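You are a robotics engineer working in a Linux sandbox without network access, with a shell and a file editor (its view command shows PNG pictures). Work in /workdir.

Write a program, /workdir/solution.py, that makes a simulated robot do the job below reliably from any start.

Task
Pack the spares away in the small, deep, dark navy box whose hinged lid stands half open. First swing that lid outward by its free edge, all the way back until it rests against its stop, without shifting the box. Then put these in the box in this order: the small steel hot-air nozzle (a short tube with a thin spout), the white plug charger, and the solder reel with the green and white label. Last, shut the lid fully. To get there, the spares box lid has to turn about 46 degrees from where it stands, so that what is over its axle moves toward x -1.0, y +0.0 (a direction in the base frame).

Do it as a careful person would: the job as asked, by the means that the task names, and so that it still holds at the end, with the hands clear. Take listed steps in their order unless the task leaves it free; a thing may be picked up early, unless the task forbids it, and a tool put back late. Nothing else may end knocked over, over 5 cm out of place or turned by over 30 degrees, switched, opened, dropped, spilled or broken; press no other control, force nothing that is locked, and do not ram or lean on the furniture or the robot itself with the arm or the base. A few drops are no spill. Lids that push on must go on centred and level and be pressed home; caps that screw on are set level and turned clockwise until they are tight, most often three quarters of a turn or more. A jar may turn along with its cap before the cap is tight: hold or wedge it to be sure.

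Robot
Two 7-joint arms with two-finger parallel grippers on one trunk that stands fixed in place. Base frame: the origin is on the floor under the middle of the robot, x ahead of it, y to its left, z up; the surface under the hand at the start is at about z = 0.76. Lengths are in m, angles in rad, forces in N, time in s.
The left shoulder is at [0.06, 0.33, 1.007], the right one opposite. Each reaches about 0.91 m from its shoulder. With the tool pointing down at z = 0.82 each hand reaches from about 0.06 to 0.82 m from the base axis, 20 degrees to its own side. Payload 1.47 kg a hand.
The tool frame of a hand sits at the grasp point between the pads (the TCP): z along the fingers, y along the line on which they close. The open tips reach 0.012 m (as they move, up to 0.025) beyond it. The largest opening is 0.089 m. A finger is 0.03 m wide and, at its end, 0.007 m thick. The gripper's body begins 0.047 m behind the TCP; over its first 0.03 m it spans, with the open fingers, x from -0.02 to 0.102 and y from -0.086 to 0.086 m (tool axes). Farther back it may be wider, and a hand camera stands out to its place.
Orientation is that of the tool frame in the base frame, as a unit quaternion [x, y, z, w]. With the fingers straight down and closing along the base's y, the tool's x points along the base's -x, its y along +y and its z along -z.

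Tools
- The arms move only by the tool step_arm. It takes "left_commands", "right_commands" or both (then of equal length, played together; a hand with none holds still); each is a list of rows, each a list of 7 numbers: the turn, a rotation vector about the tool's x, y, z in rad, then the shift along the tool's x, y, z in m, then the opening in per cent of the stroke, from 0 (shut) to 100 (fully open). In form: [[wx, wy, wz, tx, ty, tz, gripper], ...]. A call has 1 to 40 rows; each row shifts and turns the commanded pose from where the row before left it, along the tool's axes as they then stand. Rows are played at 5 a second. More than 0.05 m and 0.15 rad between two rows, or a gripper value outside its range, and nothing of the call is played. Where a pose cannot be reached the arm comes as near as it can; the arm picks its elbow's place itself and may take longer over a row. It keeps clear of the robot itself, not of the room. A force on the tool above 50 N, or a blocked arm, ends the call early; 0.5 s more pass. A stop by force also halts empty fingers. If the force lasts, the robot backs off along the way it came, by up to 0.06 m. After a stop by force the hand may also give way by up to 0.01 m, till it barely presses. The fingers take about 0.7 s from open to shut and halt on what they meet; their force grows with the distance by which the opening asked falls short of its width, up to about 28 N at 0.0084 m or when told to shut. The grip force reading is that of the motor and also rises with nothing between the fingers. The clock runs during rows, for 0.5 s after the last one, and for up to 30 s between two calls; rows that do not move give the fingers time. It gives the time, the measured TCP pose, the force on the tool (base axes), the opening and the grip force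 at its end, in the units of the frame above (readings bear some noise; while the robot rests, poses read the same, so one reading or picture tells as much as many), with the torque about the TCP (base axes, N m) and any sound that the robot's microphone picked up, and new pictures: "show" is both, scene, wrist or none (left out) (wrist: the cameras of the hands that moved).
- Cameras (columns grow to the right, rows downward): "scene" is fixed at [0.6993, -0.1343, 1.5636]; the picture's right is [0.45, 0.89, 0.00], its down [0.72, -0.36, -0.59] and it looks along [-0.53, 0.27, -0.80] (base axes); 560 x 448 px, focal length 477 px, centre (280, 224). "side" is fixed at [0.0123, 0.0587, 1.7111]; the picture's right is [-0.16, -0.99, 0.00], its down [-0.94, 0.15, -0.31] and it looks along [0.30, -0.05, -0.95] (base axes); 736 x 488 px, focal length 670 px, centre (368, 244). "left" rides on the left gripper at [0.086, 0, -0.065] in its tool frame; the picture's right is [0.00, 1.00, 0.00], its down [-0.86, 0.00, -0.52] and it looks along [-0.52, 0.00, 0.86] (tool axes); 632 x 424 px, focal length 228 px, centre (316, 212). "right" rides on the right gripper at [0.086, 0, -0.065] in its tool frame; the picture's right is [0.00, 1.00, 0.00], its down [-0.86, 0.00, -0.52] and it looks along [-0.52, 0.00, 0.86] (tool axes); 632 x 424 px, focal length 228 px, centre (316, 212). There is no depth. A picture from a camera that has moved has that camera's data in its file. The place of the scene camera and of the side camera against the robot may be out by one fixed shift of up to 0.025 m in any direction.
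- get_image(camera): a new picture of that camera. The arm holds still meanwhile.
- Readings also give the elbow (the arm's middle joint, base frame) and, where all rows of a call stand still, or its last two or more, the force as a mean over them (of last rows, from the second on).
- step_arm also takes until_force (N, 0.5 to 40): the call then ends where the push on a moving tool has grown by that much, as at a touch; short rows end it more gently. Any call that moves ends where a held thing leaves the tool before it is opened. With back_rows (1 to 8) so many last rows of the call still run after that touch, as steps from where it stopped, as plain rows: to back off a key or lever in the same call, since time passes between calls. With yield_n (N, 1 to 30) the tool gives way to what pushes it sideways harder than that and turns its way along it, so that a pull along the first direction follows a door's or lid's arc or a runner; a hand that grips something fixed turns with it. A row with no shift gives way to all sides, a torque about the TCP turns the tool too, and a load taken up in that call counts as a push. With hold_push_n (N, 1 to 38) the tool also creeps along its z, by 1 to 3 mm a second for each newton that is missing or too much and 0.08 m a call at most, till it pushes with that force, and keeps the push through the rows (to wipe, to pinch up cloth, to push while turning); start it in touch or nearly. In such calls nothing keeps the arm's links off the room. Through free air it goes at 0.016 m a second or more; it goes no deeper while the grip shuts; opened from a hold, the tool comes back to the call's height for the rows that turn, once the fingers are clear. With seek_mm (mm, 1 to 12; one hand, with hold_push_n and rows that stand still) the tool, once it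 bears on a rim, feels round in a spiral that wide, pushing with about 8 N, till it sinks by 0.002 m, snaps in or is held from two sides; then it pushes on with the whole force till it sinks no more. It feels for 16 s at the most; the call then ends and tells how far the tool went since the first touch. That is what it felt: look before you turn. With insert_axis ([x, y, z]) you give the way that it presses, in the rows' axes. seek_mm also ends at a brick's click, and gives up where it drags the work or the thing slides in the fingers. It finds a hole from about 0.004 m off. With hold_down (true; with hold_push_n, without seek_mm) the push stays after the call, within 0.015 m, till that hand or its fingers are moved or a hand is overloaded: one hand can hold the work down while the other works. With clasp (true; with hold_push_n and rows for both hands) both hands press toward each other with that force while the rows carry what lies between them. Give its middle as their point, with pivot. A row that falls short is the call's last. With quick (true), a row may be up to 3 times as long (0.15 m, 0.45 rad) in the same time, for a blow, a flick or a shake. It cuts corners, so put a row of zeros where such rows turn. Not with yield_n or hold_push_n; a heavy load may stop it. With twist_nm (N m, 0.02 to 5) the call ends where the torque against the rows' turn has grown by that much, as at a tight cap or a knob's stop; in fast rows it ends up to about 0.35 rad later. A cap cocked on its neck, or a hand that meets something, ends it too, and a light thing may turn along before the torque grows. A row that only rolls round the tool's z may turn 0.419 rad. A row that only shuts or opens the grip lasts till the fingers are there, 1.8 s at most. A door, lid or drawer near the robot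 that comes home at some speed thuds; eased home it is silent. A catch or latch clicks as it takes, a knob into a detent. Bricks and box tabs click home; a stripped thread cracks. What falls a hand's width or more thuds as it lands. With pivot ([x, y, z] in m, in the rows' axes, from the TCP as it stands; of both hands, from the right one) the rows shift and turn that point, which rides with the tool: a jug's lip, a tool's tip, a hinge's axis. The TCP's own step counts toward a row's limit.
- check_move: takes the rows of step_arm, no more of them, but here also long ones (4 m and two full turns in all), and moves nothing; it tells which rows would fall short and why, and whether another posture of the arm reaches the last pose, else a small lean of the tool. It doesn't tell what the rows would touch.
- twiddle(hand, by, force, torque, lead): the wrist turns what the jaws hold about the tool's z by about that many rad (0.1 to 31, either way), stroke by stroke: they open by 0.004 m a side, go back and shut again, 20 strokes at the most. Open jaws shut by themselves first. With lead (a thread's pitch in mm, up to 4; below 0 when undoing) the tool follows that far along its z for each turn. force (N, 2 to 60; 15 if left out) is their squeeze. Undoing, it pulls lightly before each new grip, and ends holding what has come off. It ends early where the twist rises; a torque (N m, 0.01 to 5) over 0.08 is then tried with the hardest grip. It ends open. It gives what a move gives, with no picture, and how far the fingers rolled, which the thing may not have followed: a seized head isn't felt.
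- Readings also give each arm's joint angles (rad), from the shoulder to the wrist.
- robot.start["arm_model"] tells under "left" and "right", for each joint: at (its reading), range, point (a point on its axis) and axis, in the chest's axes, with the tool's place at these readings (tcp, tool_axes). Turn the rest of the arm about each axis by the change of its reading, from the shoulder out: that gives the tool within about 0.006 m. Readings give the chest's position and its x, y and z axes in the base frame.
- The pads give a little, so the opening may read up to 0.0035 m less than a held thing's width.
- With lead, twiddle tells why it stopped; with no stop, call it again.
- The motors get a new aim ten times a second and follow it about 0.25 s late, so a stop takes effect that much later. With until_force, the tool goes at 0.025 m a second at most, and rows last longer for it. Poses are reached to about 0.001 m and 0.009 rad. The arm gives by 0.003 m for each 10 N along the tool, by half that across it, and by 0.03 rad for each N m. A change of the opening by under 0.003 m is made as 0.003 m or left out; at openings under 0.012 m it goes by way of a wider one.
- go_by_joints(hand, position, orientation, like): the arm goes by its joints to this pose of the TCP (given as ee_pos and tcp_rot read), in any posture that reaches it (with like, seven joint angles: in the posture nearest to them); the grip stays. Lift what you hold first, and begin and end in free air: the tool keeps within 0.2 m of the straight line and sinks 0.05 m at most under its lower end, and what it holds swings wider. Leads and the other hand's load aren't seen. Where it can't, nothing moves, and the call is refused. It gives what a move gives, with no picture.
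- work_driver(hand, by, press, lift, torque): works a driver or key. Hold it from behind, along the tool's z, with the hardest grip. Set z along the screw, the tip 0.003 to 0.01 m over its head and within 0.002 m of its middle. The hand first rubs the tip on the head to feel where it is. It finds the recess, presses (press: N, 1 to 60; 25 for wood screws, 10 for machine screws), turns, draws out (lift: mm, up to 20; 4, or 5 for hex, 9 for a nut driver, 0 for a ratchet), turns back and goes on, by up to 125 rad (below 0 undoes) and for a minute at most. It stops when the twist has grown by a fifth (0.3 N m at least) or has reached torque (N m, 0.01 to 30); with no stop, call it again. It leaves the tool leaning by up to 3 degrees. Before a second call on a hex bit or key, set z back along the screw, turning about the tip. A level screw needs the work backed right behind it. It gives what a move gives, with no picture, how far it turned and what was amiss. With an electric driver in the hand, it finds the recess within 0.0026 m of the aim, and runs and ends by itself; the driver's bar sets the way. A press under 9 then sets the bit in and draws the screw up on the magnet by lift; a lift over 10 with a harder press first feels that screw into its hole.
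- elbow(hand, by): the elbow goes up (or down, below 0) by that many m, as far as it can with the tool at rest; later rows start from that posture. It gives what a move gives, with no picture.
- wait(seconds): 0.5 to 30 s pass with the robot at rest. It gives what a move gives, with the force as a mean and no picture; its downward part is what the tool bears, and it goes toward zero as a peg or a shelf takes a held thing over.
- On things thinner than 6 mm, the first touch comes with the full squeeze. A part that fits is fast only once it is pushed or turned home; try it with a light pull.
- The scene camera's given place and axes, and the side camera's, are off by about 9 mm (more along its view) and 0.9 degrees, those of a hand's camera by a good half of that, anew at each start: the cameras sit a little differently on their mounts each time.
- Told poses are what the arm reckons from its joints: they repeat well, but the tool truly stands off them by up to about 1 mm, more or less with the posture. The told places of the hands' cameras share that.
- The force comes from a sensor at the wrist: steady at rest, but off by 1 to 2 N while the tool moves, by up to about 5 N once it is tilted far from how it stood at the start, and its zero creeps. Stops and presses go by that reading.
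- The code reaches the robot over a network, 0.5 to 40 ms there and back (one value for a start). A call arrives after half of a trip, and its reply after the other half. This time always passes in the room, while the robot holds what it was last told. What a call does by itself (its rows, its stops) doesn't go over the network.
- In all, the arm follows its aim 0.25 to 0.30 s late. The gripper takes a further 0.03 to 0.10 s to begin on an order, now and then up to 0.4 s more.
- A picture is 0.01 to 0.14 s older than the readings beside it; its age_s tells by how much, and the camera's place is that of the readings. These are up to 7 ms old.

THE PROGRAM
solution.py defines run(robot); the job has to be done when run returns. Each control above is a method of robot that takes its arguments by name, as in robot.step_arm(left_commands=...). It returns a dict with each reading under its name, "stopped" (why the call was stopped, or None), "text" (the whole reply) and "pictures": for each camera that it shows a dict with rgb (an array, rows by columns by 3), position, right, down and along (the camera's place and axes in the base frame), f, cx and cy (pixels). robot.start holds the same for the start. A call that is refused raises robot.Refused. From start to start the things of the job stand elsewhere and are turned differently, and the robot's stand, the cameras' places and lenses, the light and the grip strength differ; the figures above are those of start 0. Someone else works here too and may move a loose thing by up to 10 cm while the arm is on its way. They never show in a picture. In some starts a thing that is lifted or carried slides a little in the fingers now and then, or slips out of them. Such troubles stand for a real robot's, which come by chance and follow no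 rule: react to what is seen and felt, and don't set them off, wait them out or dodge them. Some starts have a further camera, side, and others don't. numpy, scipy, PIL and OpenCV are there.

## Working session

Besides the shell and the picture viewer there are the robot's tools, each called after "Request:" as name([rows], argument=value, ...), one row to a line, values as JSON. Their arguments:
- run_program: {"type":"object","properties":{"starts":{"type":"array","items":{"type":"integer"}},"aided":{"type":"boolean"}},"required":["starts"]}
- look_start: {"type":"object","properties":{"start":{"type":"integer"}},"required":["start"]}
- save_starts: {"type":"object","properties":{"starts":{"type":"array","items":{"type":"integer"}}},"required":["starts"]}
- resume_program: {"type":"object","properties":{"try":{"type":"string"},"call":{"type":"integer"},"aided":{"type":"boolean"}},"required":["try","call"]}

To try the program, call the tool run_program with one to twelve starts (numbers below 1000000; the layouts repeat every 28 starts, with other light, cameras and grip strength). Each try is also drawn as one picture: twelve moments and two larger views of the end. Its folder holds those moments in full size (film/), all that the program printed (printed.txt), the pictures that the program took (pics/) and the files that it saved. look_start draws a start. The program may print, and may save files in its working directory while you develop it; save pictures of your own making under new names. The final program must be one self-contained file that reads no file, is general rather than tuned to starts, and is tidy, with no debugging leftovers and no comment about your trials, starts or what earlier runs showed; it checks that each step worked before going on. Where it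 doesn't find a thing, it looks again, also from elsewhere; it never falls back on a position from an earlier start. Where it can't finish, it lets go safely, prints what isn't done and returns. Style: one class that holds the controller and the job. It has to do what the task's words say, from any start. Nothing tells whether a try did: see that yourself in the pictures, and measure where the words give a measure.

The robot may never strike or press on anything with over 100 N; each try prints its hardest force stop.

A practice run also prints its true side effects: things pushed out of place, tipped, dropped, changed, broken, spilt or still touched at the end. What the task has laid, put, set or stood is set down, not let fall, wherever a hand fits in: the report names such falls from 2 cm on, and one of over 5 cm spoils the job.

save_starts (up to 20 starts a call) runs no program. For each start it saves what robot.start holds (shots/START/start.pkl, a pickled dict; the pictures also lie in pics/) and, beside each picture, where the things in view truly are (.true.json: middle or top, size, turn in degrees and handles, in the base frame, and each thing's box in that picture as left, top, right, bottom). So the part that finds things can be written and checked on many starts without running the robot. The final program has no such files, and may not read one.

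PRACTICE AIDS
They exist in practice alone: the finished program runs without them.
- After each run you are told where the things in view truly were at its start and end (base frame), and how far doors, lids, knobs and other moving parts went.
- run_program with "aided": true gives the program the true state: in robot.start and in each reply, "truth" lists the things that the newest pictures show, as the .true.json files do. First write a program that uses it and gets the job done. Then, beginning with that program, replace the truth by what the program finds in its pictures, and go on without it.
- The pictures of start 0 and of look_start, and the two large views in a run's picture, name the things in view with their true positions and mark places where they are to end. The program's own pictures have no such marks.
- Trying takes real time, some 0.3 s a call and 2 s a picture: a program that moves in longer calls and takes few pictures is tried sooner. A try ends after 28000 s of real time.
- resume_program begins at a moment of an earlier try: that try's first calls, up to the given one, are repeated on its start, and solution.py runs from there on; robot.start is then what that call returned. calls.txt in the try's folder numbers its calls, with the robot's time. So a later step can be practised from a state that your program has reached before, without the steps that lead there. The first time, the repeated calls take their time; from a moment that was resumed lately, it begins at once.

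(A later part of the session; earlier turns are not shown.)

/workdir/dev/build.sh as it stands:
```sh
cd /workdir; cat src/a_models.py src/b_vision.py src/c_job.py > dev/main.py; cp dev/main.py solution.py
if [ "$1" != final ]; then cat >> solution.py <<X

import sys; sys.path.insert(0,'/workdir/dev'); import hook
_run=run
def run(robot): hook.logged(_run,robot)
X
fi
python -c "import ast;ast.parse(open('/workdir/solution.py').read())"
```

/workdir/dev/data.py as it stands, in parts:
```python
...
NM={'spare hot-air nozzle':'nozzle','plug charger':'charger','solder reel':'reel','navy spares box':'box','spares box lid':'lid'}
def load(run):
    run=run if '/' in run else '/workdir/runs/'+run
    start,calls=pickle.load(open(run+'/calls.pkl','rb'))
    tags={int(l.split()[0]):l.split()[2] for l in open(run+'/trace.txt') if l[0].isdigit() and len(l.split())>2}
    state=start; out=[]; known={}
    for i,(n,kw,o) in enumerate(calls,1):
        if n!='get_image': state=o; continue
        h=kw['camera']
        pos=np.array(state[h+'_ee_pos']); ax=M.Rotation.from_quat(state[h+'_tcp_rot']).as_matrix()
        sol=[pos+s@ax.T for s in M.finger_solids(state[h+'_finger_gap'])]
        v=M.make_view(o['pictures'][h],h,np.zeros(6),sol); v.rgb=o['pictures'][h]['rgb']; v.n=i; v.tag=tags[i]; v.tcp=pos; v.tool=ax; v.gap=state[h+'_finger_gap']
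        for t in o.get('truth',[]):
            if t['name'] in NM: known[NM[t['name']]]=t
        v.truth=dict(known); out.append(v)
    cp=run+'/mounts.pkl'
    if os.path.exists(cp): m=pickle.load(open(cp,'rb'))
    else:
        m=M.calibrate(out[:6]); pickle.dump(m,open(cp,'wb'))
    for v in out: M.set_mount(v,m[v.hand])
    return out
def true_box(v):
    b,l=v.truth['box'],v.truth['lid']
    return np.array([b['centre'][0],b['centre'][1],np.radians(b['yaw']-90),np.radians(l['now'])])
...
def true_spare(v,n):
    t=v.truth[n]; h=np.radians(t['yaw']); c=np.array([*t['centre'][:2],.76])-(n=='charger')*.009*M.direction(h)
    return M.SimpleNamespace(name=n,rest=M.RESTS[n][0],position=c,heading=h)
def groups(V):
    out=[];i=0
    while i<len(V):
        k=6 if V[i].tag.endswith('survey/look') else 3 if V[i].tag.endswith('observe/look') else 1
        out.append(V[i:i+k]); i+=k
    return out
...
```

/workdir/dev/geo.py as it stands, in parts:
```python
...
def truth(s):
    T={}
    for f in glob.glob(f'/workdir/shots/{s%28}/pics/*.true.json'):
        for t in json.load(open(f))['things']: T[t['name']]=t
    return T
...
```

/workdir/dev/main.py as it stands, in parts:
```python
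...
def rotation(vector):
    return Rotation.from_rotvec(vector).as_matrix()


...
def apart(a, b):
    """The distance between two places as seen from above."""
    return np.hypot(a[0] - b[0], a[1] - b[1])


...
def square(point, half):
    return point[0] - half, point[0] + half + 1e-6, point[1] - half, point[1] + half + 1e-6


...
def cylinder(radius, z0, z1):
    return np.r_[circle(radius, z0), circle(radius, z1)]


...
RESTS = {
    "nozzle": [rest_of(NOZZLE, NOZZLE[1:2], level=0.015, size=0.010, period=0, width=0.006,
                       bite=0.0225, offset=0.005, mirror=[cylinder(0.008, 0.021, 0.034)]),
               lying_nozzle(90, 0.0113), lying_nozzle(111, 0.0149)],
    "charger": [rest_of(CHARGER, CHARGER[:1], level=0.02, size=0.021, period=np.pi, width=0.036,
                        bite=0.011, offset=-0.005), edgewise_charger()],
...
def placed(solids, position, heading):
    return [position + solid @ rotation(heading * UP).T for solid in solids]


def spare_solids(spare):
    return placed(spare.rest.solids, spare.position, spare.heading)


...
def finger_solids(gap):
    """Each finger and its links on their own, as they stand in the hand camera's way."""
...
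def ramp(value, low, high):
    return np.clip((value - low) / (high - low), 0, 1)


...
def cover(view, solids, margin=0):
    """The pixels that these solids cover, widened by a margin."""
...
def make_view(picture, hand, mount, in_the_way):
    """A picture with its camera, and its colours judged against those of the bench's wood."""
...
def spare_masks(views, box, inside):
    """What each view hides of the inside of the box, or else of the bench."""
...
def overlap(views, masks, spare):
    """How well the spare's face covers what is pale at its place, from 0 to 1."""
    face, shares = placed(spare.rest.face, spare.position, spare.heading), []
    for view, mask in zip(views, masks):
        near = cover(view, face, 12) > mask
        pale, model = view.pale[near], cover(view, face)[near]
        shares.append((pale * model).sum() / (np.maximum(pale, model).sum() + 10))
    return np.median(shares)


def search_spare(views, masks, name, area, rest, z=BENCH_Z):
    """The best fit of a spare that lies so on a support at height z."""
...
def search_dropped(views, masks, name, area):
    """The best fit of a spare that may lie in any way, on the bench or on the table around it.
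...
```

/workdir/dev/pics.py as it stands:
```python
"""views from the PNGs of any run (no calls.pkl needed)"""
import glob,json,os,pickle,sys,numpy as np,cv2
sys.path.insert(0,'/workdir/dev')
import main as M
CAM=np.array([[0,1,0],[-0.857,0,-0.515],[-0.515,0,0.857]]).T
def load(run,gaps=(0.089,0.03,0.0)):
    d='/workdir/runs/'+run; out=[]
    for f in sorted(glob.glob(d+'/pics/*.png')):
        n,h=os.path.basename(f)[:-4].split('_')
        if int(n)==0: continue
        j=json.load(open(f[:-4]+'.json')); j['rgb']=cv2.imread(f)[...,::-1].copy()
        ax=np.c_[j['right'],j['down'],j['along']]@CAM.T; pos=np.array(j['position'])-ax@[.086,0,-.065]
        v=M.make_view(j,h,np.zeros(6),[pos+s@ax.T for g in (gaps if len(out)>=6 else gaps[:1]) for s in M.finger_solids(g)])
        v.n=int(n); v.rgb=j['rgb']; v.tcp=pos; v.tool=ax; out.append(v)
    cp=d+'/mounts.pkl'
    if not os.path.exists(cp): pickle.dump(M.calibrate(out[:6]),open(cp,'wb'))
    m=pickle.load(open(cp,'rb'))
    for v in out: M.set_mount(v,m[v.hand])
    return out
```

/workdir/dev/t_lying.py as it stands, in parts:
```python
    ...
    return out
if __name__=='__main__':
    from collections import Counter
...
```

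```bash
cd /workdir; kill 11451 11452 11560; mkdir -p dev/ov; cat > dev/t_ov.py <<'E'
from data import *
import glob,itertools
cv2.setNumThreads(1)
def light(run):
    start,calls=pickle.load(open(run+'/calls.pkl','rb'))
    tags={int(l.split()[0]):l.split()[2] for l in open(run+'/trace.txt') if l[0].isdigit() and len(l.split())>2}
    state=start; out=[]; known={}
    for i,(n,kw,o) in enumerate(calls,1):
        if n!='get_image': state=o; continue
        h=kw['camera']
        for t in o.get('truth',[]):
            if t['name'] in NM: known[NM[t['name']]]=t
        out.append(M.SimpleNamespace(n=i,tag=tags[i],hand=h,tcp=np.array(state[h+'_ee_pos']),state=state,pic=o['pictures'][h],truth=dict(known),mounts=(o.get('snap') or {}).get('mounts')))
    return out
def full(v):
    h=v.hand; ax=M.Rotation.from_quat(v.state[h+'_tcp_rot']).as_matrix()
    return M.make_view(v.pic,h,v.mounts[h],[v.tcp+s@ax.T for s in M.finger_solids(v.state[h+'_finger_gap'])])
def patches(vs,masks,f):
    face=M.placed(f.rest.face,f.position,f.heading); o=[]
    for v,m in zip(vs,masks):
        near=M.cover(v,face,12)>m; o.append((v.pale[near].astype(np.float16),M.cover(v,face)[near]))
    return o
def fits(vs,masks,n,area):
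    out=[]
    for k,(r,z) in enumerate(itertools.product(M.RESTS[n],(M.BENCH_Z,M.TABLE_Z))):
        f=M.search_spare(vs,masks,n,area,r,z); loc=np.concatenate(r.solids)
        c=f.position+M.rotation(f.heading*M.UP)@((loc.min(0)+loc.max(0))/2)
        out.append((k,c,f.score,patches(vs,masks,f)))
    return out
def job(d):
    out=[]; neg=0; seen=[]
    G=[g for g in groups(light(d)) if len(g)==3 and g[0].mounts and all(k in g[-1].truth for k in('box','lid','nozzle','charger','reel'))]
    for g in G:
        v=g[-1]; box=true_box(v)
        want=[n for n in M.RESTS if M.apart(c:=np.array(v.truth[n]['centre']),v.tcp)<.05 and M.apart(c,box)>.06 and .74<c[2]<.8 and 'home_in' in v.tag and not any(m==n and M.apart(c,p)<.002 for m,p in seen)]
        negative=neg<1 and (v.tcp[0]>.45 or g is G[-1])
        if not want and not negative: continue
        vs=[full(w) for w in g]; base=M.spare_masks(vs,box,False)
        def hide(masks,n):
            c=np.array(v.truth[n]['centre']); r={'nozzle':.02,'charger':.04,'reel':.03}[n]
            return [m|M.cover(w,[M.cylinder(r,-.02,.02)+c],2) for w,m in zip(vs,masks)]
        for n in want:
            masks=base; seen.append((n,v.truth[n]['centre']))
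            for m in {'charger':(),'reel':('charger',),'nozzle':('charger','reel')}[n]:
                masks=[a|M.cover(w,M.spare_solids(true_spare(v,m)),3) for w,a in zip(vs,masks)] if v.truth[m].get('tilt',0)<10 else hide(masks,m)
            out.append(('T',os.path.basename(d),v.n,n,v.truth[n],fits(vs,masks,n,M.square(v.tcp,.18))))
        if negative:
            neg+=1; masks=base
            for n in M.RESTS: masks=hide(masks,n)
            for n in M.RESTS: out.append(('F',os.path.basename(d),v.n,n,None,fits(vs,masks,n,M.square(v.tcp+[.08,0,0],.18))))
    return out
if __name__=='__main__':
    D=[os.path.dirname(p) for p in sorted(glob.glob('/workdir/runs/0[1-4]*/calls.pkl')) if p.split('/')[3][:3]>='016']
    for d in D[int(sys.argv[1])::2]:
        p='/workdir/dev/ov/'+os.path.basename(d)+'.pkl'
        if os.path.exists(p): continue
        try: pickle.dump(job(d),open(p,'wb'))
        except Exception as e: print(d,repr(e)[:100])
E
export OMP_NUM_THREADS=1 OPENBLAS_NUM_THREADS=1
timeout 560 python dev/t_ov.py 0 & timeout 560 python dev/t_ov.py 1; wait; ls dev/ov | wc -l
```

```text
58
```

```bash
cd /workdir; export OMP_NUM_THREADS=1 OPENBLAS_NUM_THREADS=1
timeout 500 python dev/t_ov.py 0 & timeout 500 python dev/t_ov.py 1; wait; ls dev/ov | wc -l
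cat > dev/t_ov2.py <<'E'
import glob,pickle,sys,numpy as np
sys.path.insert(0,'/workdir/dev'); import main as M
R=sum((pickle.load(open(p,'rb')) for p in sorted(glob.glob('/workdir/dev/ov/*.pkl'))),[])
def ground(p,m): return np.median(p[m==0]) if (m==0).any() else 0
VAR={'now':lambda p,m:p,
 'fix.3':lambda p,m:M.ramp(p,.3,1),
 'fix.3-.7':lambda p,m:M.ramp(p,.3,.7),
 'g':lambda p,m:M.ramp(p,min(ground(p,m),.3),1),
 '1.5g':lambda p,m:M.ramp(p,min(1.5*ground(p,m),.45),1),
 '2g':lambda p,m:M.ramp(p,min(2*ground(p,m),.5),1)}
def ov(P,f):
    o=[]
    for p,m in P:
        p=f(p.astype(np.float32),m); o.append((p*m).sum()/(np.maximum(p,m).sum()+10))
    return np.median(o)
for name,f in VAR.items():
    print('==',name)
    for n in M.RESTS:
        T=[];F=[];bad=[]
        for kind,run,k,m,t,fits in R:
            if m!=n: continue
            S=[.3*s+ov(P,f) for _,c,s,P in fits]; b=int(np.argmax(S))
            if kind=='F': F.append(S[b]); continue
            right=M.apart(fits[b][1],t['centre'])<.008
            T.append(S[b]*right)
            if S[b]<.65 or not right: bad.append('%s@%d(%.2f%s z%.3f t%d)'%(run.replace('_start','/'),k,S[b],'' if right else '!',t['centre'][2],t.get('tilt',0)))
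        print(n,'true',len(T),np.round(np.sort(T)[:6],2),'false',len(F),np.round(np.sort(F)[-4:],2),' '.join(bad) if name in('now','2g') else '')
E
python dev/t_ov2.py
```

```text
75
== now
nozzle true 77 [0.   0.   0.71 0.72 0.72 0.73] false 68 [0.43 0.45 0.45 0.47] 020/32@31(0.74! z0.769 t111) 046/7@71(0.61! z0.769 t111)
charger true 32 [0. 0. 0. 0. 0. 0.] false 68 [0.38 0.41 0.41 0.44] 016/6@145(1.02! z0.772 t0) 018/25@30(0.99! z0.772 t0) 019/34@90(1.11! z0.772 t0) 019/38@90(1.11! z0.772 t0) 022/6@68(1.06! z0.778 t90) 026/25@30(1.01! z0.772 t0) 026/25@52(1.00! z0.772 t0) 026/25@92(1.11! z0.772 t0) 028/47@90(1.14! z0.772 t0) 030/54@143(0.99! z0.772 t0) 031/54@90(1.02! z0.772 t0) 045/15@165(1.12! z0.772 t0) 045/8@132(1.13! z0.772 t180) 046/1@146(0.96! z0.772 t180) 046/1@188(1.00! z0.772 t180) 046/7@466(1.13! z0.772 t0)
reel true 27 [0.68 0.86 0.89 1.03 1.04 1.04] false 68 [0.56 0.57 0.6  0.61] 
== fix.3
nozzle true 77 [0. 0. 0. 0. 0. 0.] false 68 [0.46 0.46 0.48 0.49] 
charger true 32 [0. 0. 0. 0. 0. 0.] false 68 [0.37 0.4  0.43 0.46] 
reel true 27 [0.67 0.8  0.83 1.03 1.08 1.08] false 68 [0.59 0.59 0.61 0.63] 
== fix.3-.7
nozzle true 77 [0.   0.   0.71 0.72 0.73 0.76] false 68 [0.47 0.49 0.5  0.54] 
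charger true 32 [0. 0. 0. 0. 0. 0.] false 68 [0.42 0.44 0.44 0.45] 
reel true 27 [0.69 0.88 0.91 1.04 1.07 1.08] false 68 [0.64 0.64 0.67 0.68] 
== g
nozzle true 77 [0.   0.   0.71 0.72 0.72 0.73] false 68 [0.44 0.46 0.46 0.49] 
charger true 32 [0. 0. 0. 0. 0. 0.] false 68 [0.37 0.4  0.43 0.46] 
reel true 27 [0.68 0.86 0.89 1.03 1.04 1.04] false 68 [0.6  0.61 0.61 0.62] 
== 1.5g
nozzle true 77 [0.   0.   0.71 0.72 0.72 0.73] false 68 [0.46 0.47 0.48 0.5 ] 
charger true 32 [0. 0. 0. 0. 0. 0.] false 68 [0.37 0.38 0.43 0.46] 
reel true 27 [0.68 0.86 0.89 1.03 1.04 1.04] false 68 [0.6  0.61 0.61 0.63] 
== 2g
nozzle true 77 [0.   0.   0.71 0.72 0.72 0.73] false 68 [0.47 0.47 0.48 0.51] 020/32@31(0.74! z0.769 t111) 046/7@71(0.61! z0.769 t111)
charger true 32 [0. 0. 0. 0. 0. 0.] false 68 [0.37 0.38 0.43 0.47] 016/6@145(1.02! z0.772 t0) 018/25@30(0.99! z0.772 t0) 019/34@90(1.11! z0.772 t0) 019/38@90(1.11! z0.772 t0) 022/6@68(1.06! z0.778 t90) 026/25@30(1.01! z0.772 t0) 026/25@52(1.00! z0.772 t0) 026/25@92(1.11! z0.772 t0) 028/47@90(1.14! z0.772 t0) 030/54@143(0.99! z0.772 t0) 031/54@90(1.02! z0.772 t0) 045/15@165(1.12! z0.772 t0) 045/8@132(1.13! z0.772 t180) 046/1@146(0.96! z0.772 t180) 046/1@188(1.00! z0.772 t180) 046/7@466(1.13! z0.772 t0)
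reel true 27 [0.68 0.86 0.89 1.03 1.04 1.04] false 68 [0.6  0.61 0.62 0.63] 
```

```bash
cd /workdir; python - <<'E'
p='src/b_vision.py'
s=open(p).read()
old='''    """How well the spare's face covers what is pale at its place, from 0 to 1."""
    face, shares = placed(spare.rest.face, spare.position, spare.heading), []
    for view, mask in zip(views, masks):
        near = cover(view, face, 12) > mask
        pale, model = view.pale[near], cover(view, face)[near]
'''
new='''    """How well the spare's face covers what is paler than the ground around it, from 0 to 1."""
    face, shares = placed(spare.rest.face, spare.position, spare.heading), []
    for view, mask in zip(views, masks):
        near = cover(view, face, 12) > mask
        pale, model = view.pale[near], cover(view, face)[near]
        ground = np.median(np.r_[pale[model == 0], 0])
        pale = ramp(pale, min(1.5 * ground, 0.45), 1)
'''
assert s.count(old)==1
open(p,'w').write(s.replace(old,new))
E
cat src/a_models.py src/b_vision.py src/c_job.py > dev/main.py
cat > dev/t_115b.py <<'E'
from pics import *
V=[v for v in load('047_start115')]; N={v.n:v for v in V}
box=np.array([.459,-.039,np.radians(-74-90),np.radians(100)]); T=np.array([.653,.049,.748])
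for ns in ((156,159,162),(176,179,182,186,190,193),(197,200,203),(217,220,223)):
    vs=[N[n] for n in ns]; masks=M.spare_masks(vs,box,False)
    f=M.search_dropped(vs,masks,'nozzle',M.BENCH_AREA if len(ns)==6 else M.square(vs[0].tcp,.18))
    print(ns,np.round(f.position,4),round(f.score,2),f.rest.fallen)
E
python dev/t_115b.py; sed -n 104,135p runs/047_start115/calls.txt | tr '\n' ';' | cut -c1-900
```

```text
(156, 159, 162) [0.6522 0.0498 0.76  ] 0.84 False
(176, 179, 182, 186, 190, 193) [0.6518 0.0487 0.76  ] 0.81 False
(197, 200, 203) [0.6535 0.0485 0.76  ] 0.94 False
(217, 220, 223) [0.6535 0.0485 0.76  ] 0.95 False
104 201.4 s go_by_joints;105 204.4 s go_by_joints;106 205.6 s step_arm;107 206.7 s wait;108 206.7 s get_image;109 208.3 s step_arm;110 209.3 s wait;111 209.3 s get_image;112 211.9 s step_arm;113 213.7 s step_arm;114 215.1 s step_arm;115 216.3 s step_arm;116 218.0 s step_arm;117 221.1 s step_arm;118 223.7 s step_arm;119 225.5 s go_by_joints;120 226.6 s wait;121 226.6 s get_image;122 229.6 s go_by_joints;123 230.6 s wait;124 230.6 s get_image;125 233.7 s go_by_joints;126 234.7 s wait;127 234.7 s get_image;128 243.4 s go_by_joints;129 246.7 s go_by_joints;130 247.7 s wait;131 247.7 s get_image;132 250.7 s go_by_joints;133 251.7 s wait;134 251.7 s get_image;135 254.9 s go_by_joints;
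```

```bash
cd /workdir; cat dev/exp.sh dev/x_106.py; cat dev/x_lose.py
```

```text
# builds solution.py = main + experiment file (defines run2(robot)) + hook
cd /workdir; sh dev/build.sh final; cat $1 >> solution.py; cat >> solution.py <<Y

import sys; sys.path.insert(0,'/workdir/dev'); import hook
def run(robot): hook.logged(run2,robot)
Y

def run2(robot):
    import pickle
    robot.start=dict(robot.start)
    robot.start.setdefault('arm_model',pickle.load(open('/workdir/shots/22/start.pkl','rb'))['arm_model'])
    P=SparesPacker(robot); P.homes={'nozzle':np.array([0.40,0.07,0.76])}
    P.run()

def run2(robot):
    rng=np.random.default_rng(int(abs(robot.start['left_ee_pos'][0])*1e4)+1)
    P=SparesPacker(robot); done=set(); carry=P.carry
    def c(goal):
        n=P.held.spare.name
        if n in done: return carry(goal)
        done.add(n); arm=P.arms[P.hand]
        way=P.low_ways(goal)[0][1]; k=int(rng.uniform(0,.8)*len(way)); P.rise(way[0][2])
        if k: P.play([within_reach(arm,p) for leg in zip(way[:k],way[1:k+1]) for p in waypoints(*leg,.025)])
        P.set_jaws(P.gap()+0.008); P.set_jaws(0.0); P.check_grip()
    P.carry=c; P.run()
```

```bash
cd /workdir; sh dev/exp.sh dev/x_106.py
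```

```text
(no output)
```

Request:
resume_program(try="047_start115", call=119)

```text
start 115: the program ran to its end; ended at 505 s after 149 calls; force stops 0; side effects: none; picture: runs/048_start115/film.png
truly, at the start (base frame, m): spares box lid middle [0.481, -0.033, 0.877], turned to 53.8 degrees (shut 0.0, open 100.0); spare hot-air nozzle middle [0.58, -0.002, 0.777], turned -79.0 degrees; navy spares box middle [0.459, -0.039, 0.797], turned -74.0 degrees; plug charger middle [0.42, 0.067, 0.772], turned -180.0 degrees; solder reel middle [0.348, -0.168, 0.772], turned -166.0 degrees; soldering station plug middle [0.64, -0.292, 0.91], turned 0.0 degrees
truly, at the end (base frame, m): spares box lid middle [0.461, -0.041, 0.838], turned to -0.0 degrees (shut 0.0, open 100.0); spare hot-air nozzle middle [0.459, -0.081, 0.781], turned -13.0 degrees; navy spares box middle [0.461, -0.041, 0.797], turned -74.0 degrees; plug charger middle [0.456, -0.044, 0.776], turned -126.0 degrees; solder reel middle [0.459, -0.042, 0.8], turned -149.0 degrees; soldering station plug middle [0.64, -0.292, 0.91], turned 0.0 degrees; soldering station middle [0.616, -0.455, 0.802], turned 90.0 degrees; brass wool tip cleaner middle [0.6, -0.555, 0.778], turned 90.0 degrees
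truly, parts that move: spares box lid turns from 0 (shut) to 100 (open) degrees: 53.8 at the start, -0 to 100 on the way, -0 at the end; tool case lid turns from 0 (shut) to 105 (open) degrees: -0 at the start, -0 to -0 on the way, -0 at the end; iron power switch turns from -12 (shut) to 12 (open) degrees: -12 at the start, -12 to -12 on the way, -12 at the end
```

```bash
cd /workdir; sh dev/build.sh final; awk 'length>100' solution.py | wc -l; tail -3 solution.py; md5sum solution.py; cp -r src bak/src_049; cp solution.py bak/solution_049.py
```

```text
0

def run(robot):
    SparesPacker(robot).run()
c13772a43c6132e1c893ab85a8dc8cef  solution.py
```

Request:
run_program(starts=[119,120,121,122,123,124,125,126,127,128,129,130])

```text
start 119: the program ran to its end; ended at 321 s after 198 calls; force stops 0; side effects: none; picture: runs/049_start119/film.png
truly, at the start (base frame, m): spares box lid middle [0.387, 0.048, 0.877], turned to 53.8 degrees (shut 0.0, open 100.0); spare hot-air nozzle middle [0.402, 0.222, 0.777], turned 21.0 degrees; navy spares box middle [0.37, 0.033, 0.797], turned -48.0 degrees; plug charger middle [0.501, -0.049, 0.772], turned 69.0 degrees; solder reel middle [0.263, -0.121, 0.772], turned -60.0 degrees; soldering station plug middle [0.59, -0.242, 0.91], turned 0.0 degrees; orange keypad flex middle [0.586, 0.159, 0.753], turned 162.0 degrees; opened phone housing middle [0.59, 0.18, 0.753], turned 170.0 degrees; soldering station cord middle [0.571, -0.279, 0.795]
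truly, at the end (base frame, m): spares box lid middle [0.371, 0.032, 0.838], turned to -0.0 degrees (shut 0.0, open 100.0); spare hot-air nozzle middle [0.386, -0.003, 0.781], turned 3.0 degrees; navy spares box middle [0.372, 0.032, 0.797], turned -48.0 degrees; plug charger middle [0.373, 0.046, 0.776], turned 82.0 degrees; solder reel middle [0.372, 0.033, 0.8], turned -63.0 degrees; soldering station middle [0.566, -0.405, 0.802], turned 90.0 degrees; soldering station cord middle [0.571, -0.279, 0.795]
truly, parts that move: spares box lid turns from 0 (shut) to 100 (open) degrees: 53.8 at the start, -0 to 100 on the way, -0 at the end; tool case lid turns from 0 (shut) to 105 (open) degrees: -0 at the start, -0 to -0 on the way, -0 at the end; iron power switch turns from -12 (shut) to 12 (open) degrees: -12 at the start, -12 to -12 on the way, -12 at the end; iron temperature knob turns from 0 (shut) to 270 (open) degrees: 0 at the start, 0 to 0 on the way, 0 at the end
Done: find the box
Done: open the lid
Setback (pack the nozzle): the nozzle seemed to have moved
Done: pack the nozzle
Done: pack the charger
Setback (pack the reel): the box seemed to have moved
Done: pack the reel
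Done: shut the lid

start 120: the program ran to its end; ended at 253 s after 146 calls; force stops 0; side effects: none; picture: runs/049_start120/film.png
truly, at the start (base frame, m): spares box lid middle [0.372, 0.015, 0.877], turned to 53.8 degrees (shut 0.0, open 100.0); spare hot-air nozzle middle [0.393, 0.134, 0.777], turned 32.0 degrees; navy spares box middle [0.356, -0.001, 0.797], turned -44.0 degrees; plug charger middle [0.496, 0.125, 0.772], turned -156.0 degrees; solder reel middle [0.433, -0.213, 0.772], turned -101.0 degrees; soldering station plug middle [0.59, -0.292, 0.91], turned 0.0 degrees; opened phone housing middle [0.59, 0.13, 0.753], turned 170.0 degrees; orange keypad flex middle [0.586, 0.108, 0.753], turned 162.0 degrees
truly, at the end (base frame, m): spares box lid middle [0.358, -0.002, 0.838], turned to -0.0 degrees (shut 0.0, open 100.0); spare hot-air nozzle middle [0.373, -0.035, 0.781], turned -42.0 degrees; navy spares box middle [0.359, -0.001, 0.797], turned -44.0 degrees; plug charger middle [0.358, 0.012, 0.776], turned 86.0 degrees; solder reel middle [0.358, -0.001, 0.8], turned -72.0 degrees; soldering station plug middle [0.59, -0.292, 0.91], turned 0.0 degrees; soldering station middle [0.566, -0.455, 0.802], turned 90.0 degrees; soldering station cord middle [0.571, -0.329, 0.795]
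truly, parts that move: spares box lid turns from 0 (shut) to 100 (open) degrees: 53.8 at the start, -0 to 100 on the way, -0 at the end; tool case lid turns from 0 (shut) to 105 (open) degrees: -0 at the start, -0 to -0 on the way, -0 at the end; iron power switch turns from -12 (shut) to 12 (open) degrees: -12 at the start, -12 to -12 on the way, -12 at the end; iron temperature knob turns from 0 (shut) to 270 (open) degrees: 0 at the start, 0 to 0 on the way, 0 at the end; side cutters arm turns from 0 (shut) to 26 (open) degrees: -0 at the start, -0 to -0 on the way, -0 at the end
Done: find the box
Done: open the lid
Done: pack the nozzle
Done: pack the charger
Done: pack the reel
Done: shut the lid

start 121: the program ran to its end; ended at 258 s after 143 calls; force stops 0; side effects: none; picture: runs/049_start121/film.png
truly, at the start (base frame, m): spares box lid middle [0.4, -0.04, 0.877], turned to 53.8 degrees (shut 0.0, open 100.0); spare hot-air nozzle middle [0.251, -0.073, 0.777], turned -165.0 degrees; navy spares box middle [0.398, -0.018, 0.797], turned -174.0 degrees; plug charger middle [0.287, 0.208, 0.772], turned 140.0 degrees; solder reel middle [0.459, -0.115, 0.772], turned 9.0 degrees; soldering station plug middle [0.54, -0.242, 0.91], turned 0.0 degrees; soldering station cord middle [0.521, -0.279, 0.795]; soldering station middle [0.516, -0.405, 0.802], turned 90.0 degrees; orange keypad flex middle [0.536, 0.159, 0.753], turned 162.0 degrees; opened phone housing middle [0.54, 0.18, 0.753], turned 170.0 degrees
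truly, at the end (base frame, m): spares box lid middle [0.399, -0.017, 0.838], turned to -0.0 degrees (shut 0.0, open 100.0); spare hot-air nozzle middle [0.365, -0.008, 0.781], turned -174.0 degrees; navy spares box middle [0.399, -0.018, 0.797], turned -174.0 degrees; plug charger middle [0.408, -0.025, 0.776], turned -45.0 degrees; solder reel middle [0.402, -0.022, 0.8], turned -129.0 degrees; soldering station middle [0.516, -0.405, 0.802], turned 90.0 degrees; brass wool tip cleaner middle [0.5, -0.505, 0.778], turned 90.0 degrees; soldering station cord middle [0.521, -0.279, 0.795]; plywood offcut middle [0.591, -0.548, 0.763], turned 100.0 degrees; soldering iron cord middle [0.567, -0.629, 0.769]
truly, parts that move: spares box lid turns from 0 (shut) to 100 (open) degrees: 53.8 at the start, -0 to 100 on the way, -0 at the end; tool case lid turns from 0 (shut) to 105 (open) degrees: -0 at the start, -0 to -0 on the way, -0 at the end; iron power switch turns from -12 (shut) to 12 (open) degrees: -12 at the start, -12 to -12 on the way, -12 at the end; side cutters arm turns from 0 (shut) to 26 (open) degrees: -0 at the start, -0 to -0 on the way, -0 at the end
Done: find the box
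Done: open the lid
Done: pack the nozzle
Done: pack the charger
Done: pack the reel
Done: shut the lid

start 122: the program ran to its end; ended at 259 s after 145 calls; force stops 0; side effects: none; picture: runs/049_start122/film.png
truly, at the start (base frame, m): spares box lid middle [0.376, -0.051, 0.877], turned to 53.8 degrees (shut 0.0, open 100.0); spare hot-air nozzle middle [0.242, 0.233, 0.777], turned 8.0 degrees; navy spares box middle [0.381, -0.029, 0.797], turned 167.0 degrees; plug charger middle [0.508, 0.211, 0.772], turned -48.0 degrees; solder reel middle [0.373, -0.181, 0.772], turned 170.0 degrees; soldering station plug middle [0.59, -0.242, 0.91], turned 0.0 degrees; soldering station cord middle [0.571, -0.279, 0.795]; soldering station middle [0.566, -0.405, 0.802], turned 90.0 degrees
truly, at the end (base frame, m): spares box lid middle [0.383, -0.027, 0.838], turned to -0.0 degrees (shut 0.0, open 100.0); spare hot-air nozzle middle [0.419, -0.021, 0.781], turned 143.0 degrees; navy spares box middle [0.382, -0.028, 0.797], turned 167.0 degrees; plug charger middle [0.371, -0.034, 0.776], turned -143.0 degrees; solder reel middle [0.381, -0.027, 0.8], turned -83.0 degrees; soldering station middle [0.566, -0.405, 0.802], turned 90.0 degrees; soldering station plug middle [0.59, -0.242, 0.91], turned 0.0 degrees; soldering station cord middle [0.571, -0.279, 0.795]
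truly, parts that move: spares box lid turns from 0 (shut) to 100 (open) degrees: 53.8 at the start, -0 to 100 on the way, -0 at the end; tool case lid turns from 0 (shut) to 105 (open) degrees: -0 at the start, -0 to -0 on the way, -0 at the end; side cutters arm turns from 0 (shut) to 26 (open) degrees: -0 at the start, -0 to -0 on the way, -0 at the end; iron power switch turns from -12 (shut) to 12 (open) degrees: -12 at the start, -12 to -12 on the way, -12 at the end
Done: find the box
Done: open the lid
Done: pack the nozzle
Done: pack the charger
Done: pack the reel
Done: shut the lid

start 123: the program ran to its end; ended at 405 s after 222 calls; force stops 0; side effects: none; picture: runs/049_start123/film.png
truly, at the start (base frame, m): spares box lid middle [0.275, -0.083, 0.877], turned to 53.8 degrees (shut 0.0, open 100.0); spare hot-air nozzle middle [0.472, 0.158, 0.777], turned 28.0 degrees; navy spares box middle [0.296, -0.074, 0.797], turned 113.0 degrees; plug charger middle [0.316, 0.06, 0.772], turned 172.0 degrees; solder reel middle [0.414, -0.157, 0.772], turned 104.0 degrees; soldering station plug middle [0.59, -0.292, 0.91], turned 0.0 degrees; soldering station cord middle [0.571, -0.329, 0.795]; soldering station middle [0.566, -0.455, 0.802], turned 90.0 degrees; orange keypad flex middle [0.586, 0.109, 0.753], turned 162.0 degrees; opened phone housing middle [0.59, 0.13, 0.753], turned 170.0 degrees
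truly, at the end (base frame, m): spares box lid middle [0.296, -0.073, 0.838], turned to -0.0 degrees (shut 0.0, open 100.0); spare hot-air nozzle middle [0.322, -0.099, 0.781], turned -165.0 degrees; navy spares box middle [0.296, -0.073, 0.797], turned 113.0 degrees; plug charger middle [0.284, -0.067, 0.776], turned 163.0 degrees; solder reel middle [0.296, -0.071, 0.8], turned 127.0 degrees; soldering station plug middle [0.59, -0.292, 0.91], turned 0.0 degrees; soldering station middle [0.566, -0.455, 0.802], turned 90.0 degrees; brass wool tip cleaner middle [0.55, -0.555, 0.778], turned 90.0 degrees; soldering station cord middle [0.571, -0.329, 0.795]
truly, parts that move: spares box lid turns from 0 (shut) to 100 (open) degrees: 53.8 at the start, -0 to 100 on the way, -0 at the end; tool case lid turns from 0 (shut) to 105 (open) degrees: -0 at the start, -0 to -0 on the way, -0 at the end; iron power switch turns from -12 (shut) to 12 (open) degrees: -12 at the start, -12 to -12 on the way, -12 at the end
Done: find the box
Done: open the lid
Setback (pack the nozzle): the nozzle slipped out of the fingers
Setback (pack the nozzle): the nozzle is not in the box yet
Done: pack the nozzle
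Done: pack the charger
Done: pack the reel
Done: shut the lid

start 124: the program ran to its end; ended at 239 s after 144 calls; force stops 0; side effects: none; picture: runs/049_start124/film.png
truly, at the start (base frame, m): spares box lid middle [0.499, 0.07, 0.877], turned to 53.8 degrees (shut 0.0, open 100.0); spare hot-air nozzle middle [0.293, 0.044, 0.777], turned 140.0 degrees; navy spares box middle [0.477, 0.065, 0.797], turned -77.0 degrees; plug charger middle [0.31, 0.162, 0.772], turned 125.0 degrees; solder reel middle [0.258, -0.083, 0.772], turned -79.0 degrees; soldering station plug middle [0.59, -0.242, 0.91], turned 0.0 degrees; soldering station cord middle [0.571, -0.279, 0.795]
truly, at the end (base frame, m): spares box lid middle [0.479, 0.063, 0.838], turned to -0.0 degrees (shut 0.0, open 100.0); spare hot-air nozzle middle [0.474, 0.026, 0.781], turned 154.0 degrees; navy spares box middle [0.48, 0.064, 0.797], turned -77.0 degrees; plug charger middle [0.486, 0.074, 0.776], turned 52.0 degrees; solder reel middle [0.479, 0.063, 0.8], turned -48.0 degrees; soldering station middle [0.566, -0.405, 0.802], turned 90.0 degrees; soldering station plug middle [0.59, -0.242, 0.91], turned 0.0 degrees; soldering station cord middle [0.571, -0.279, 0.795]
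truly, parts that move: spares box lid turns from 0 (shut) to 100 (open) degrees: 53.8 at the start, -0 to 100 on the way, -0 at the end; tool case lid turns from 0 (shut) to 105 (open) degrees: -0 at the start, -0 to -0 on the way, -0 at the end; side cutters arm turns from 0 (shut) to 26 (open) degrees: -0 at the start, -0 to -0 on the way, -0 at the end; iron power switch turns from -12 (shut) to 12 (open) degrees: -12 at the start, -12 to -12 on the way, -12 at the end; iron temperature knob turns from 0 (shut) to 270 (open) degrees: 0 at the start, 0 to 0 on the way, 0 at the end
Done: find the box
Done: open the lid
Done: pack the nozzle
Done: pack the charger
Done: pack the reel
Done: shut the lid

start 125: the program ran to its end; ended at 330 s after 200 calls; force stops 0; side effects: none; picture: runs/049_start125/film.png
truly, at the start (base frame, m): spares box lid middle [0.617, 0.042, 0.877], turned to 53.8 degrees (shut 0.0, open 100.0); spare hot-air nozzle middle [0.494, 0.21, 0.777], turned -105.0 degrees; navy spares box middle [0.634, 0.027, 0.797], turned 49.0 degrees; plug charger middle [0.701, 0.228, 0.772], turned 39.0 degrees; solder reel middle [0.701, -0.204, 0.772], turned 103.0 degrees
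truly, at the end (base frame, m): spares box lid middle [0.635, 0.029, 0.838], turned to -0.0 degrees (shut 0.0, open 100.0); spare hot-air nozzle middle [0.621, -0.006, 0.781], turned -111.0 degrees; navy spares box middle [0.635, 0.029, 0.797], turned 49.0 degrees; plug charger middle [0.634, 0.043, 0.776], turned 99.0 degrees; solder reel middle [0.634, 0.037, 0.8], turned 171.0 degrees
truly, parts that move: spares box lid turns from 0 (shut) to 100 (open) degrees: 53.8 at the start, -0 to 100 on the way, -0 at the end; tool case lid turns from 0 (shut) to 105 (open) degrees: -0 at the start, -0 to -0 on the way, -0 at the end; iron power switch turns from -12 (shut) to 12 (open) degrees: -12 at the start, -12 to -12 on the way, -12 at the end; side cutters arm turns from 0 (shut) to 26 (open) degrees: -0 at the start, -0 to -0 on the way, -0 at the end; iron temperature knob turns from 0 (shut) to 270 (open) degrees: 0 at the start, 0 to 0 on the way, 0 at the end
Done: find the box
Done: open the lid
Setback (pack the nozzle): the nozzle seemed to have moved
Done: pack the nozzle
Done: pack the charger
Done: pack the reel
Done: shut the lid

start 126: the program ran to its end; ended at 365 s after 214 calls; force stops 0; side effects: none; picture: runs/049_start126/film.png
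truly, at the start (base frame, m): spares box lid middle [0.466, -0.089, 0.877], turned to 53.8 degrees (shut 0.0, open 100.0); spare hot-air nozzle middle [0.383, 0.148, 0.777], turned -113.0 degrees; navy spares box middle [0.462, -0.067, 0.797], turned -170.0 degrees; plug charger middle [0.558, 0.083, 0.772], turned -81.0 degrees; solder reel middle [0.402, -0.172, 0.772], turned -119.0 degrees; soldering station plug middle [0.64, -0.292, 0.91], turned 0.0 degrees; soldering station cord middle [0.621, -0.329, 0.795]; soldering station middle [0.616, -0.455, 0.802], turned 90.0 degrees; orange keypad flex middle [0.636, 0.109, 0.753], turned 162.0 degrees; opened phone housing middle [0.64, 0.13, 0.753], turned 170.0 degrees
truly, at the end (base frame, m): spares box lid middle [0.464, -0.065, 0.838], turned to -0.0 degrees (shut 0.0, open 100.0); spare hot-air nozzle middle [0.428, -0.058, 0.781], turned -135.0 degrees; navy spares box middle [0.464, -0.065, 0.797], turned -170.0 degrees; plug charger middle [0.476, -0.074, 0.776], turned -41.0 degrees; solder reel middle [0.468, -0.067, 0.8], turned -170.0 degrees; soldering station plug middle [0.64, -0.292, 0.91], turned 0.0 degrees; soldering station middle [0.616, -0.455, 0.802], turned 90.0 degrees
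truly, parts that move: spares box lid turns from 0 (shut) to 100 (open) degrees: 53.8 at the start, -0 to 100 on the way, -0 at the end; tool case lid turns from 0 (shut) to 105 (open) degrees: -0 at the start, -0 to -0 on the way, -0 at the end; iron power switch turns from -12 (shut) to 12 (open) degrees: -12 at the start, -12 to -12 on the way, -12 at the end
Done: find the box
Done: open the lid
Done: pack the nozzle
Setback (pack the charger): the charger slipped out of the fingers
Setback (pack the charger): the box seemed to have moved
Done: pack the charger
Done: pack the reel
Done: shut the lid

start 127: the program ran to its end; ended at 253 s after 145 calls; force stops 0; side effects: none; picture: runs/049_start127/film.png
truly, at the start (base frame, m): spares box lid middle [0.384, -0.024, 0.877], turned to 53.8 degrees (shut 0.0, open 100.0); spare hot-air nozzle middle [0.328, 0.075, 0.777], turned 109.0 degrees; navy spares box middle [0.404, -0.035, 0.797], turned 61.0 degrees; plug charger middle [0.305, 0.148, 0.772], turned -103.0 degrees; solder reel middle [0.294, -0.011, 0.772], turned 93.0 degrees; soldering station plug middle [0.54, -0.292, 0.91], turned 0.0 degrees; orange keypad flex middle [0.536, 0.109, 0.753], turned 162.0 degrees; opened phone housing middle [0.54, 0.13, 0.753], turned 170.0 degrees; soldering station cord middle [0.521, -0.329, 0.795]
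truly, at the end (base frame, m): spares box lid middle [0.405, -0.035, 0.838], turned to -0.0 degrees (shut 0.0, open 100.0); spare hot-air nozzle middle [0.399, -0.075, 0.781], turned -86.0 degrees; navy spares box middle [0.404, -0.035, 0.797], turned 61.0 degrees; plug charger middle [0.4, -0.025, 0.776], turned 110.0 degrees; solder reel middle [0.398, -0.029, 0.8], turned -125.0 degrees; soldering station middle [0.516, -0.455, 0.802], turned 90.0 degrees; brass wool tip cleaner middle [0.5, -0.555, 0.778], turned 90.0 degrees; soldering station cord middle [0.521, -0.329, 0.795]
truly, parts that move: spares box lid turns from 0 (shut) to 100 (open) degrees: 53.8 at the start, -0 to 100 on the way, -0 at the end; tool case lid turns from 0 (shut) to 105 (open) degrees: -0 at the start, -0 to -0 on the way, -0 at the end; side cutters arm turns from 0 (shut) to 26 (open) degrees: -0 at the start, -0 to -0 on the way, -0 at the end; iron power switch turns from -12 (shut) to 12 (open) degrees: -12 at the start, -12 to -12 on the way, -12 at the end
Done: find the box
Done: open the lid
Done: pack the nozzle
Done: pack the charger
Done: pack the reel
Done: shut the lid

start 128: the program ran to its end; ended at 255 s after 148 calls; force stops 0; side effects: none; picture: runs/049_start128/film.png
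truly, at the start (base frame, m): spares box lid middle [0.424, 0.14, 0.877], turned to 53.8 degrees (shut 0.0, open 100.0); spare hot-air nozzle middle [0.297, -0.076, 0.777], turned 155.0 degrees; navy spares box middle [0.43, 0.162, 0.797], turned 164.0 degrees; plug charger middle [0.271, 0.188, 0.772], turned 163.0 degrees; solder reel middle [0.402, -0.131, 0.772], turned 56.0 degrees; soldering station plug middle [0.59, -0.242, 0.91], turned 0.0 degrees; soldering station cord middle [0.571, -0.279, 0.795]; orange keypad flex middle [0.586, 0.159, 0.753], turned 162.0 degrees; opened phone housing middle [0.59, 0.18, 0.753], turned 170.0 degrees
truly, at the end (base frame, m): spares box lid middle [0.431, 0.161, 0.838], turned to -0.0 degrees (shut 0.0, open 100.0); spare hot-air nozzle middle [0.469, 0.164, 0.781], turned -16.0 degrees; navy spares box middle [0.431, 0.161, 0.797], turned 164.0 degrees; plug charger middle [0.432, 0.169, 0.776], turned 33.0 degrees; solder reel middle [0.429, 0.163, 0.8], turned 92.0 degrees; soldering station middle [0.566, -0.405, 0.802], turned 90.0 degrees; soldering station plug middle [0.59, -0.242, 0.91], turned 0.0 degrees; soldering station cord middle [0.571, -0.279, 0.795]
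truly, parts that move: spares box lid turns from 0 (shut) to 100 (open) degrees: 53.8 at the start, -0 to 100 on the way, -0 at the end; tool case lid turns from 0 (shut) to 105 (open) degrees: -0 at the start, -0 to -0 on the way, -0 at the end; side cutters arm turns from 0 (shut) to 26 (open) degrees: -0 at the start, -0 to -0 on the way, -0 at the end; iron power switch turns from -12 (shut) to 12 (open) degrees: -12 at the start, -12 to -12 on the way, -12 at the end; iron temperature knob turns from 0 (shut) to 270 (open) degrees: 0 at the start, 0 to 0 on the way, 0 at the end
Done: find the box
Done: open the lid
Done: pack the nozzle
Done: pack the charger
Done: pack the reel
Done: shut the lid

start 129: the program ran to its end; ended at 257 s after 146 calls; force stops 0; side effects: none; picture: runs/049_start129/film.png
truly, at the start (base frame, m): spares box lid middle [0.384, -0.047, 0.877], turned to 53.8 degrees (shut 0.0, open 100.0); spare hot-air nozzle middle [0.29, 0.12, 0.777], turned -126.0 degrees; navy spares box middle [0.373, -0.028, 0.797], turned -150.0 degrees; plug charger middle [0.457, 0.167, 0.772], turned 101.0 degrees; solder reel middle [0.382, -0.169, 0.772], turned -96.0 degrees; soldering station plug middle [0.59, -0.242, 0.91], turned 0.0 degrees; soldering station cord middle [0.571, -0.279, 0.795]; soldering station middle [0.566, -0.405, 0.802], turned 90.0 degrees; iron power switch middle [0.626, -0.369, 0.812], turned to -12.0 degrees (shut -12.0, open 12.0); orange keypad flex middle [0.586, 0.159, 0.753], turned 162.0 degrees; opened phone housing middle [0.59, 0.18, 0.753], turned 170.0 degrees; iron temperature knob middle [0.628, -0.429, 0.792], turned to 0.0 degrees (shut 0.0, open 270.0); black hard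 rubber block middle [0.69, -0.325, 0.764], turned 102.0 degrees; brass wool tip cleaner middle [0.55, -0.505, 0.778], turned 90.0 degrees
truly, at the end (base frame, m): spares box lid middle [0.375, -0.027, 0.838], turned to -0.0 degrees (shut 0.0, open 100.0); spare hot-air nozzle middle [0.399, 0.002, 0.781], turned -143.0 degrees; navy spares box middle [0.375, -0.027, 0.797], turned -150.0 degrees; plug charger middle [0.371, -0.041, 0.776], turned -101.0 degrees; solder reel middle [0.374, -0.031, 0.8], turned 110.0 degrees; soldering station middle [0.566, -0.405, 0.802], turned 90.0 degrees; soldering station plug middle [0.59, -0.242, 0.91], turned 0.0 degrees; brass wool tip cleaner middle [0.55, -0.505, 0.778], turned 90.0 degrees; iron power switch middle [0.626, -0.369, 0.812], turned to -12.0 degrees (shut -12.0, open 12.0); iron temperature knob middle [0.628, -0.429, 0.792], turned to 0.0 degrees (shut 0.0, open 270.0); soldering station cord middle [0.571, -0.279, 0.795]
truly, parts that move: spares box lid turns from 0 (shut) to 100 (open) degrees: 53.8 at the start, -0 to 100 on the way, -0 at the end; iron power switch turns from -12 (shut) to 12 (open) degrees: -12 at the start, -12 to -12 on the way, -12 at the end; iron temperature knob turns from 0 (shut) to 270 (open) degrees: 0 at the start, 0 to 0 on the way, 0 at the end; tool case lid turns from 0 (shut) to 105 (open) degrees: -0 at the start, -0 to -0 on the way, -0 at the end; side cutters arm turns from 0 (shut) to 26 (open) degrees: -0 at the start, -0 to -0 on the way, -0 at the end
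Done: find the box
Done: open the lid
Done: pack the nozzle
Done: pack the charger
Done: pack the reel
Done: shut the lid

start 130: the program ran to its end; ended at 241 s after 143 calls; force stops 0; side effects: none; picture: runs/049_start130/film.png
truly, at the start (base frame, m): spares box lid middle [0.395, -0.015, 0.877], turned to 53.8 degrees (shut 0.0, open 100.0); spare hot-air nozzle middle [0.498, 0.006, 0.777], turned -155.0 degrees; navy spares box middle [0.38, 0.002, 0.797], turned -137.0 degrees; plug charger middle [0.268, 0.214, 0.772], turned -167.0 degrees; solder reel middle [0.484, -0.197, 0.772], turned -62.0 degrees; soldering station plug middle [0.59, -0.242, 0.91], turned 0.0 degrees; soldering station cord middle [0.571, -0.279, 0.795]; soldering station middle [0.566, -0.405, 0.802], turned 90.0 degrees
truly, at the end (base frame, m): spares box lid middle [0.383, 0.003, 0.838], turned to -0.0 degrees (shut 0.0, open 100.0); spare hot-air nozzle middle [0.398, 0.036, 0.781], turned 111.0 degrees; navy spares box middle [0.383, 0.003, 0.797], turned -138.0 degrees; plug charger middle [0.382, -0.01, 0.776], turned -88.0 degrees; solder reel middle [0.383, 0.003, 0.8], turned -79.0 degrees; soldering station middle [0.566, -0.405, 0.802], turned 90.0 degrees; soldering station plug middle [0.59, -0.242, 0.91], turned 0.0 degrees; brass wool tip cleaner middle [0.55, -0.505, 0.778], turned 90.0 degrees; soldering station cord middle [0.571, -0.279, 0.795]
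truly, parts that move: spares box lid turns from 0 (shut) to 100 (open) degrees: 53.8 at the start, -0 to 100 on the way, -0 at the end; tool case lid turns from 0 (shut) to 105 (open) degrees: -0 at the start, -0 to -0 on the way, -0 at the end; side cutters arm turns from 0 (shut) to 26 (open) degrees: -0 at the start, -0 to -0 on the way, -0 at the end; iron power switch turns from -12 (shut) to 12 (open) degrees: -12 at the start, -12 to -12 on the way, -12 at the end
Done: find the box
Done: open the lid
Done: pack the nozzle
Done: pack the charger
Done: pack the reel
Done: shut the lid
```

View /workdir/runs/049_start126/film.png

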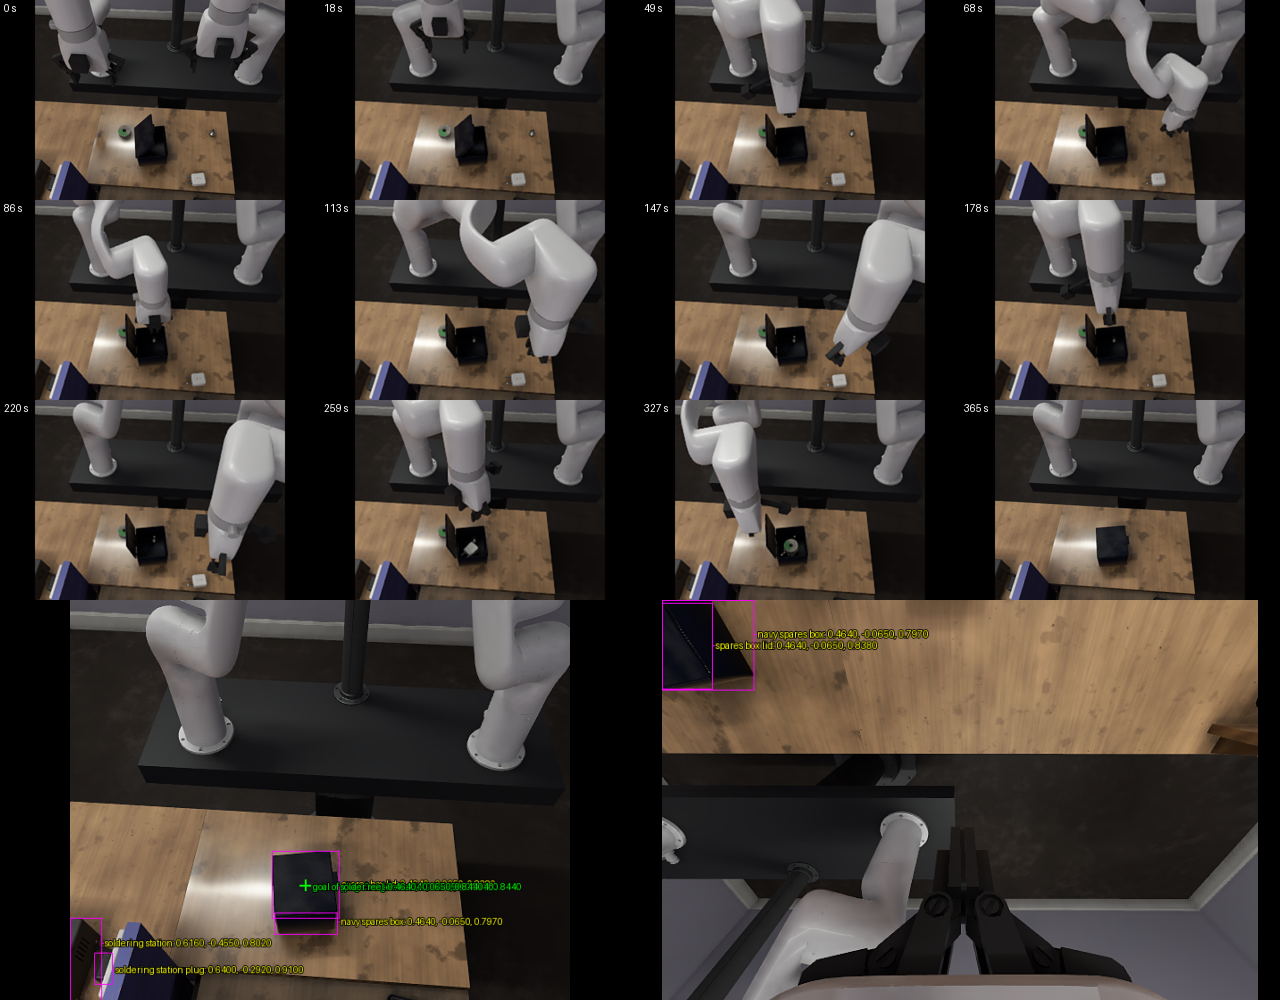

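```bash
cd /workdir; md5sum solution.py runs/049_start126/solution.py
```

```text
c13772a43c6132e1c893ab85a8dc8cef  solution.py
c13772a43c6132e1c893ab85a8dc8cef  runs/049_start126/solution.py
```

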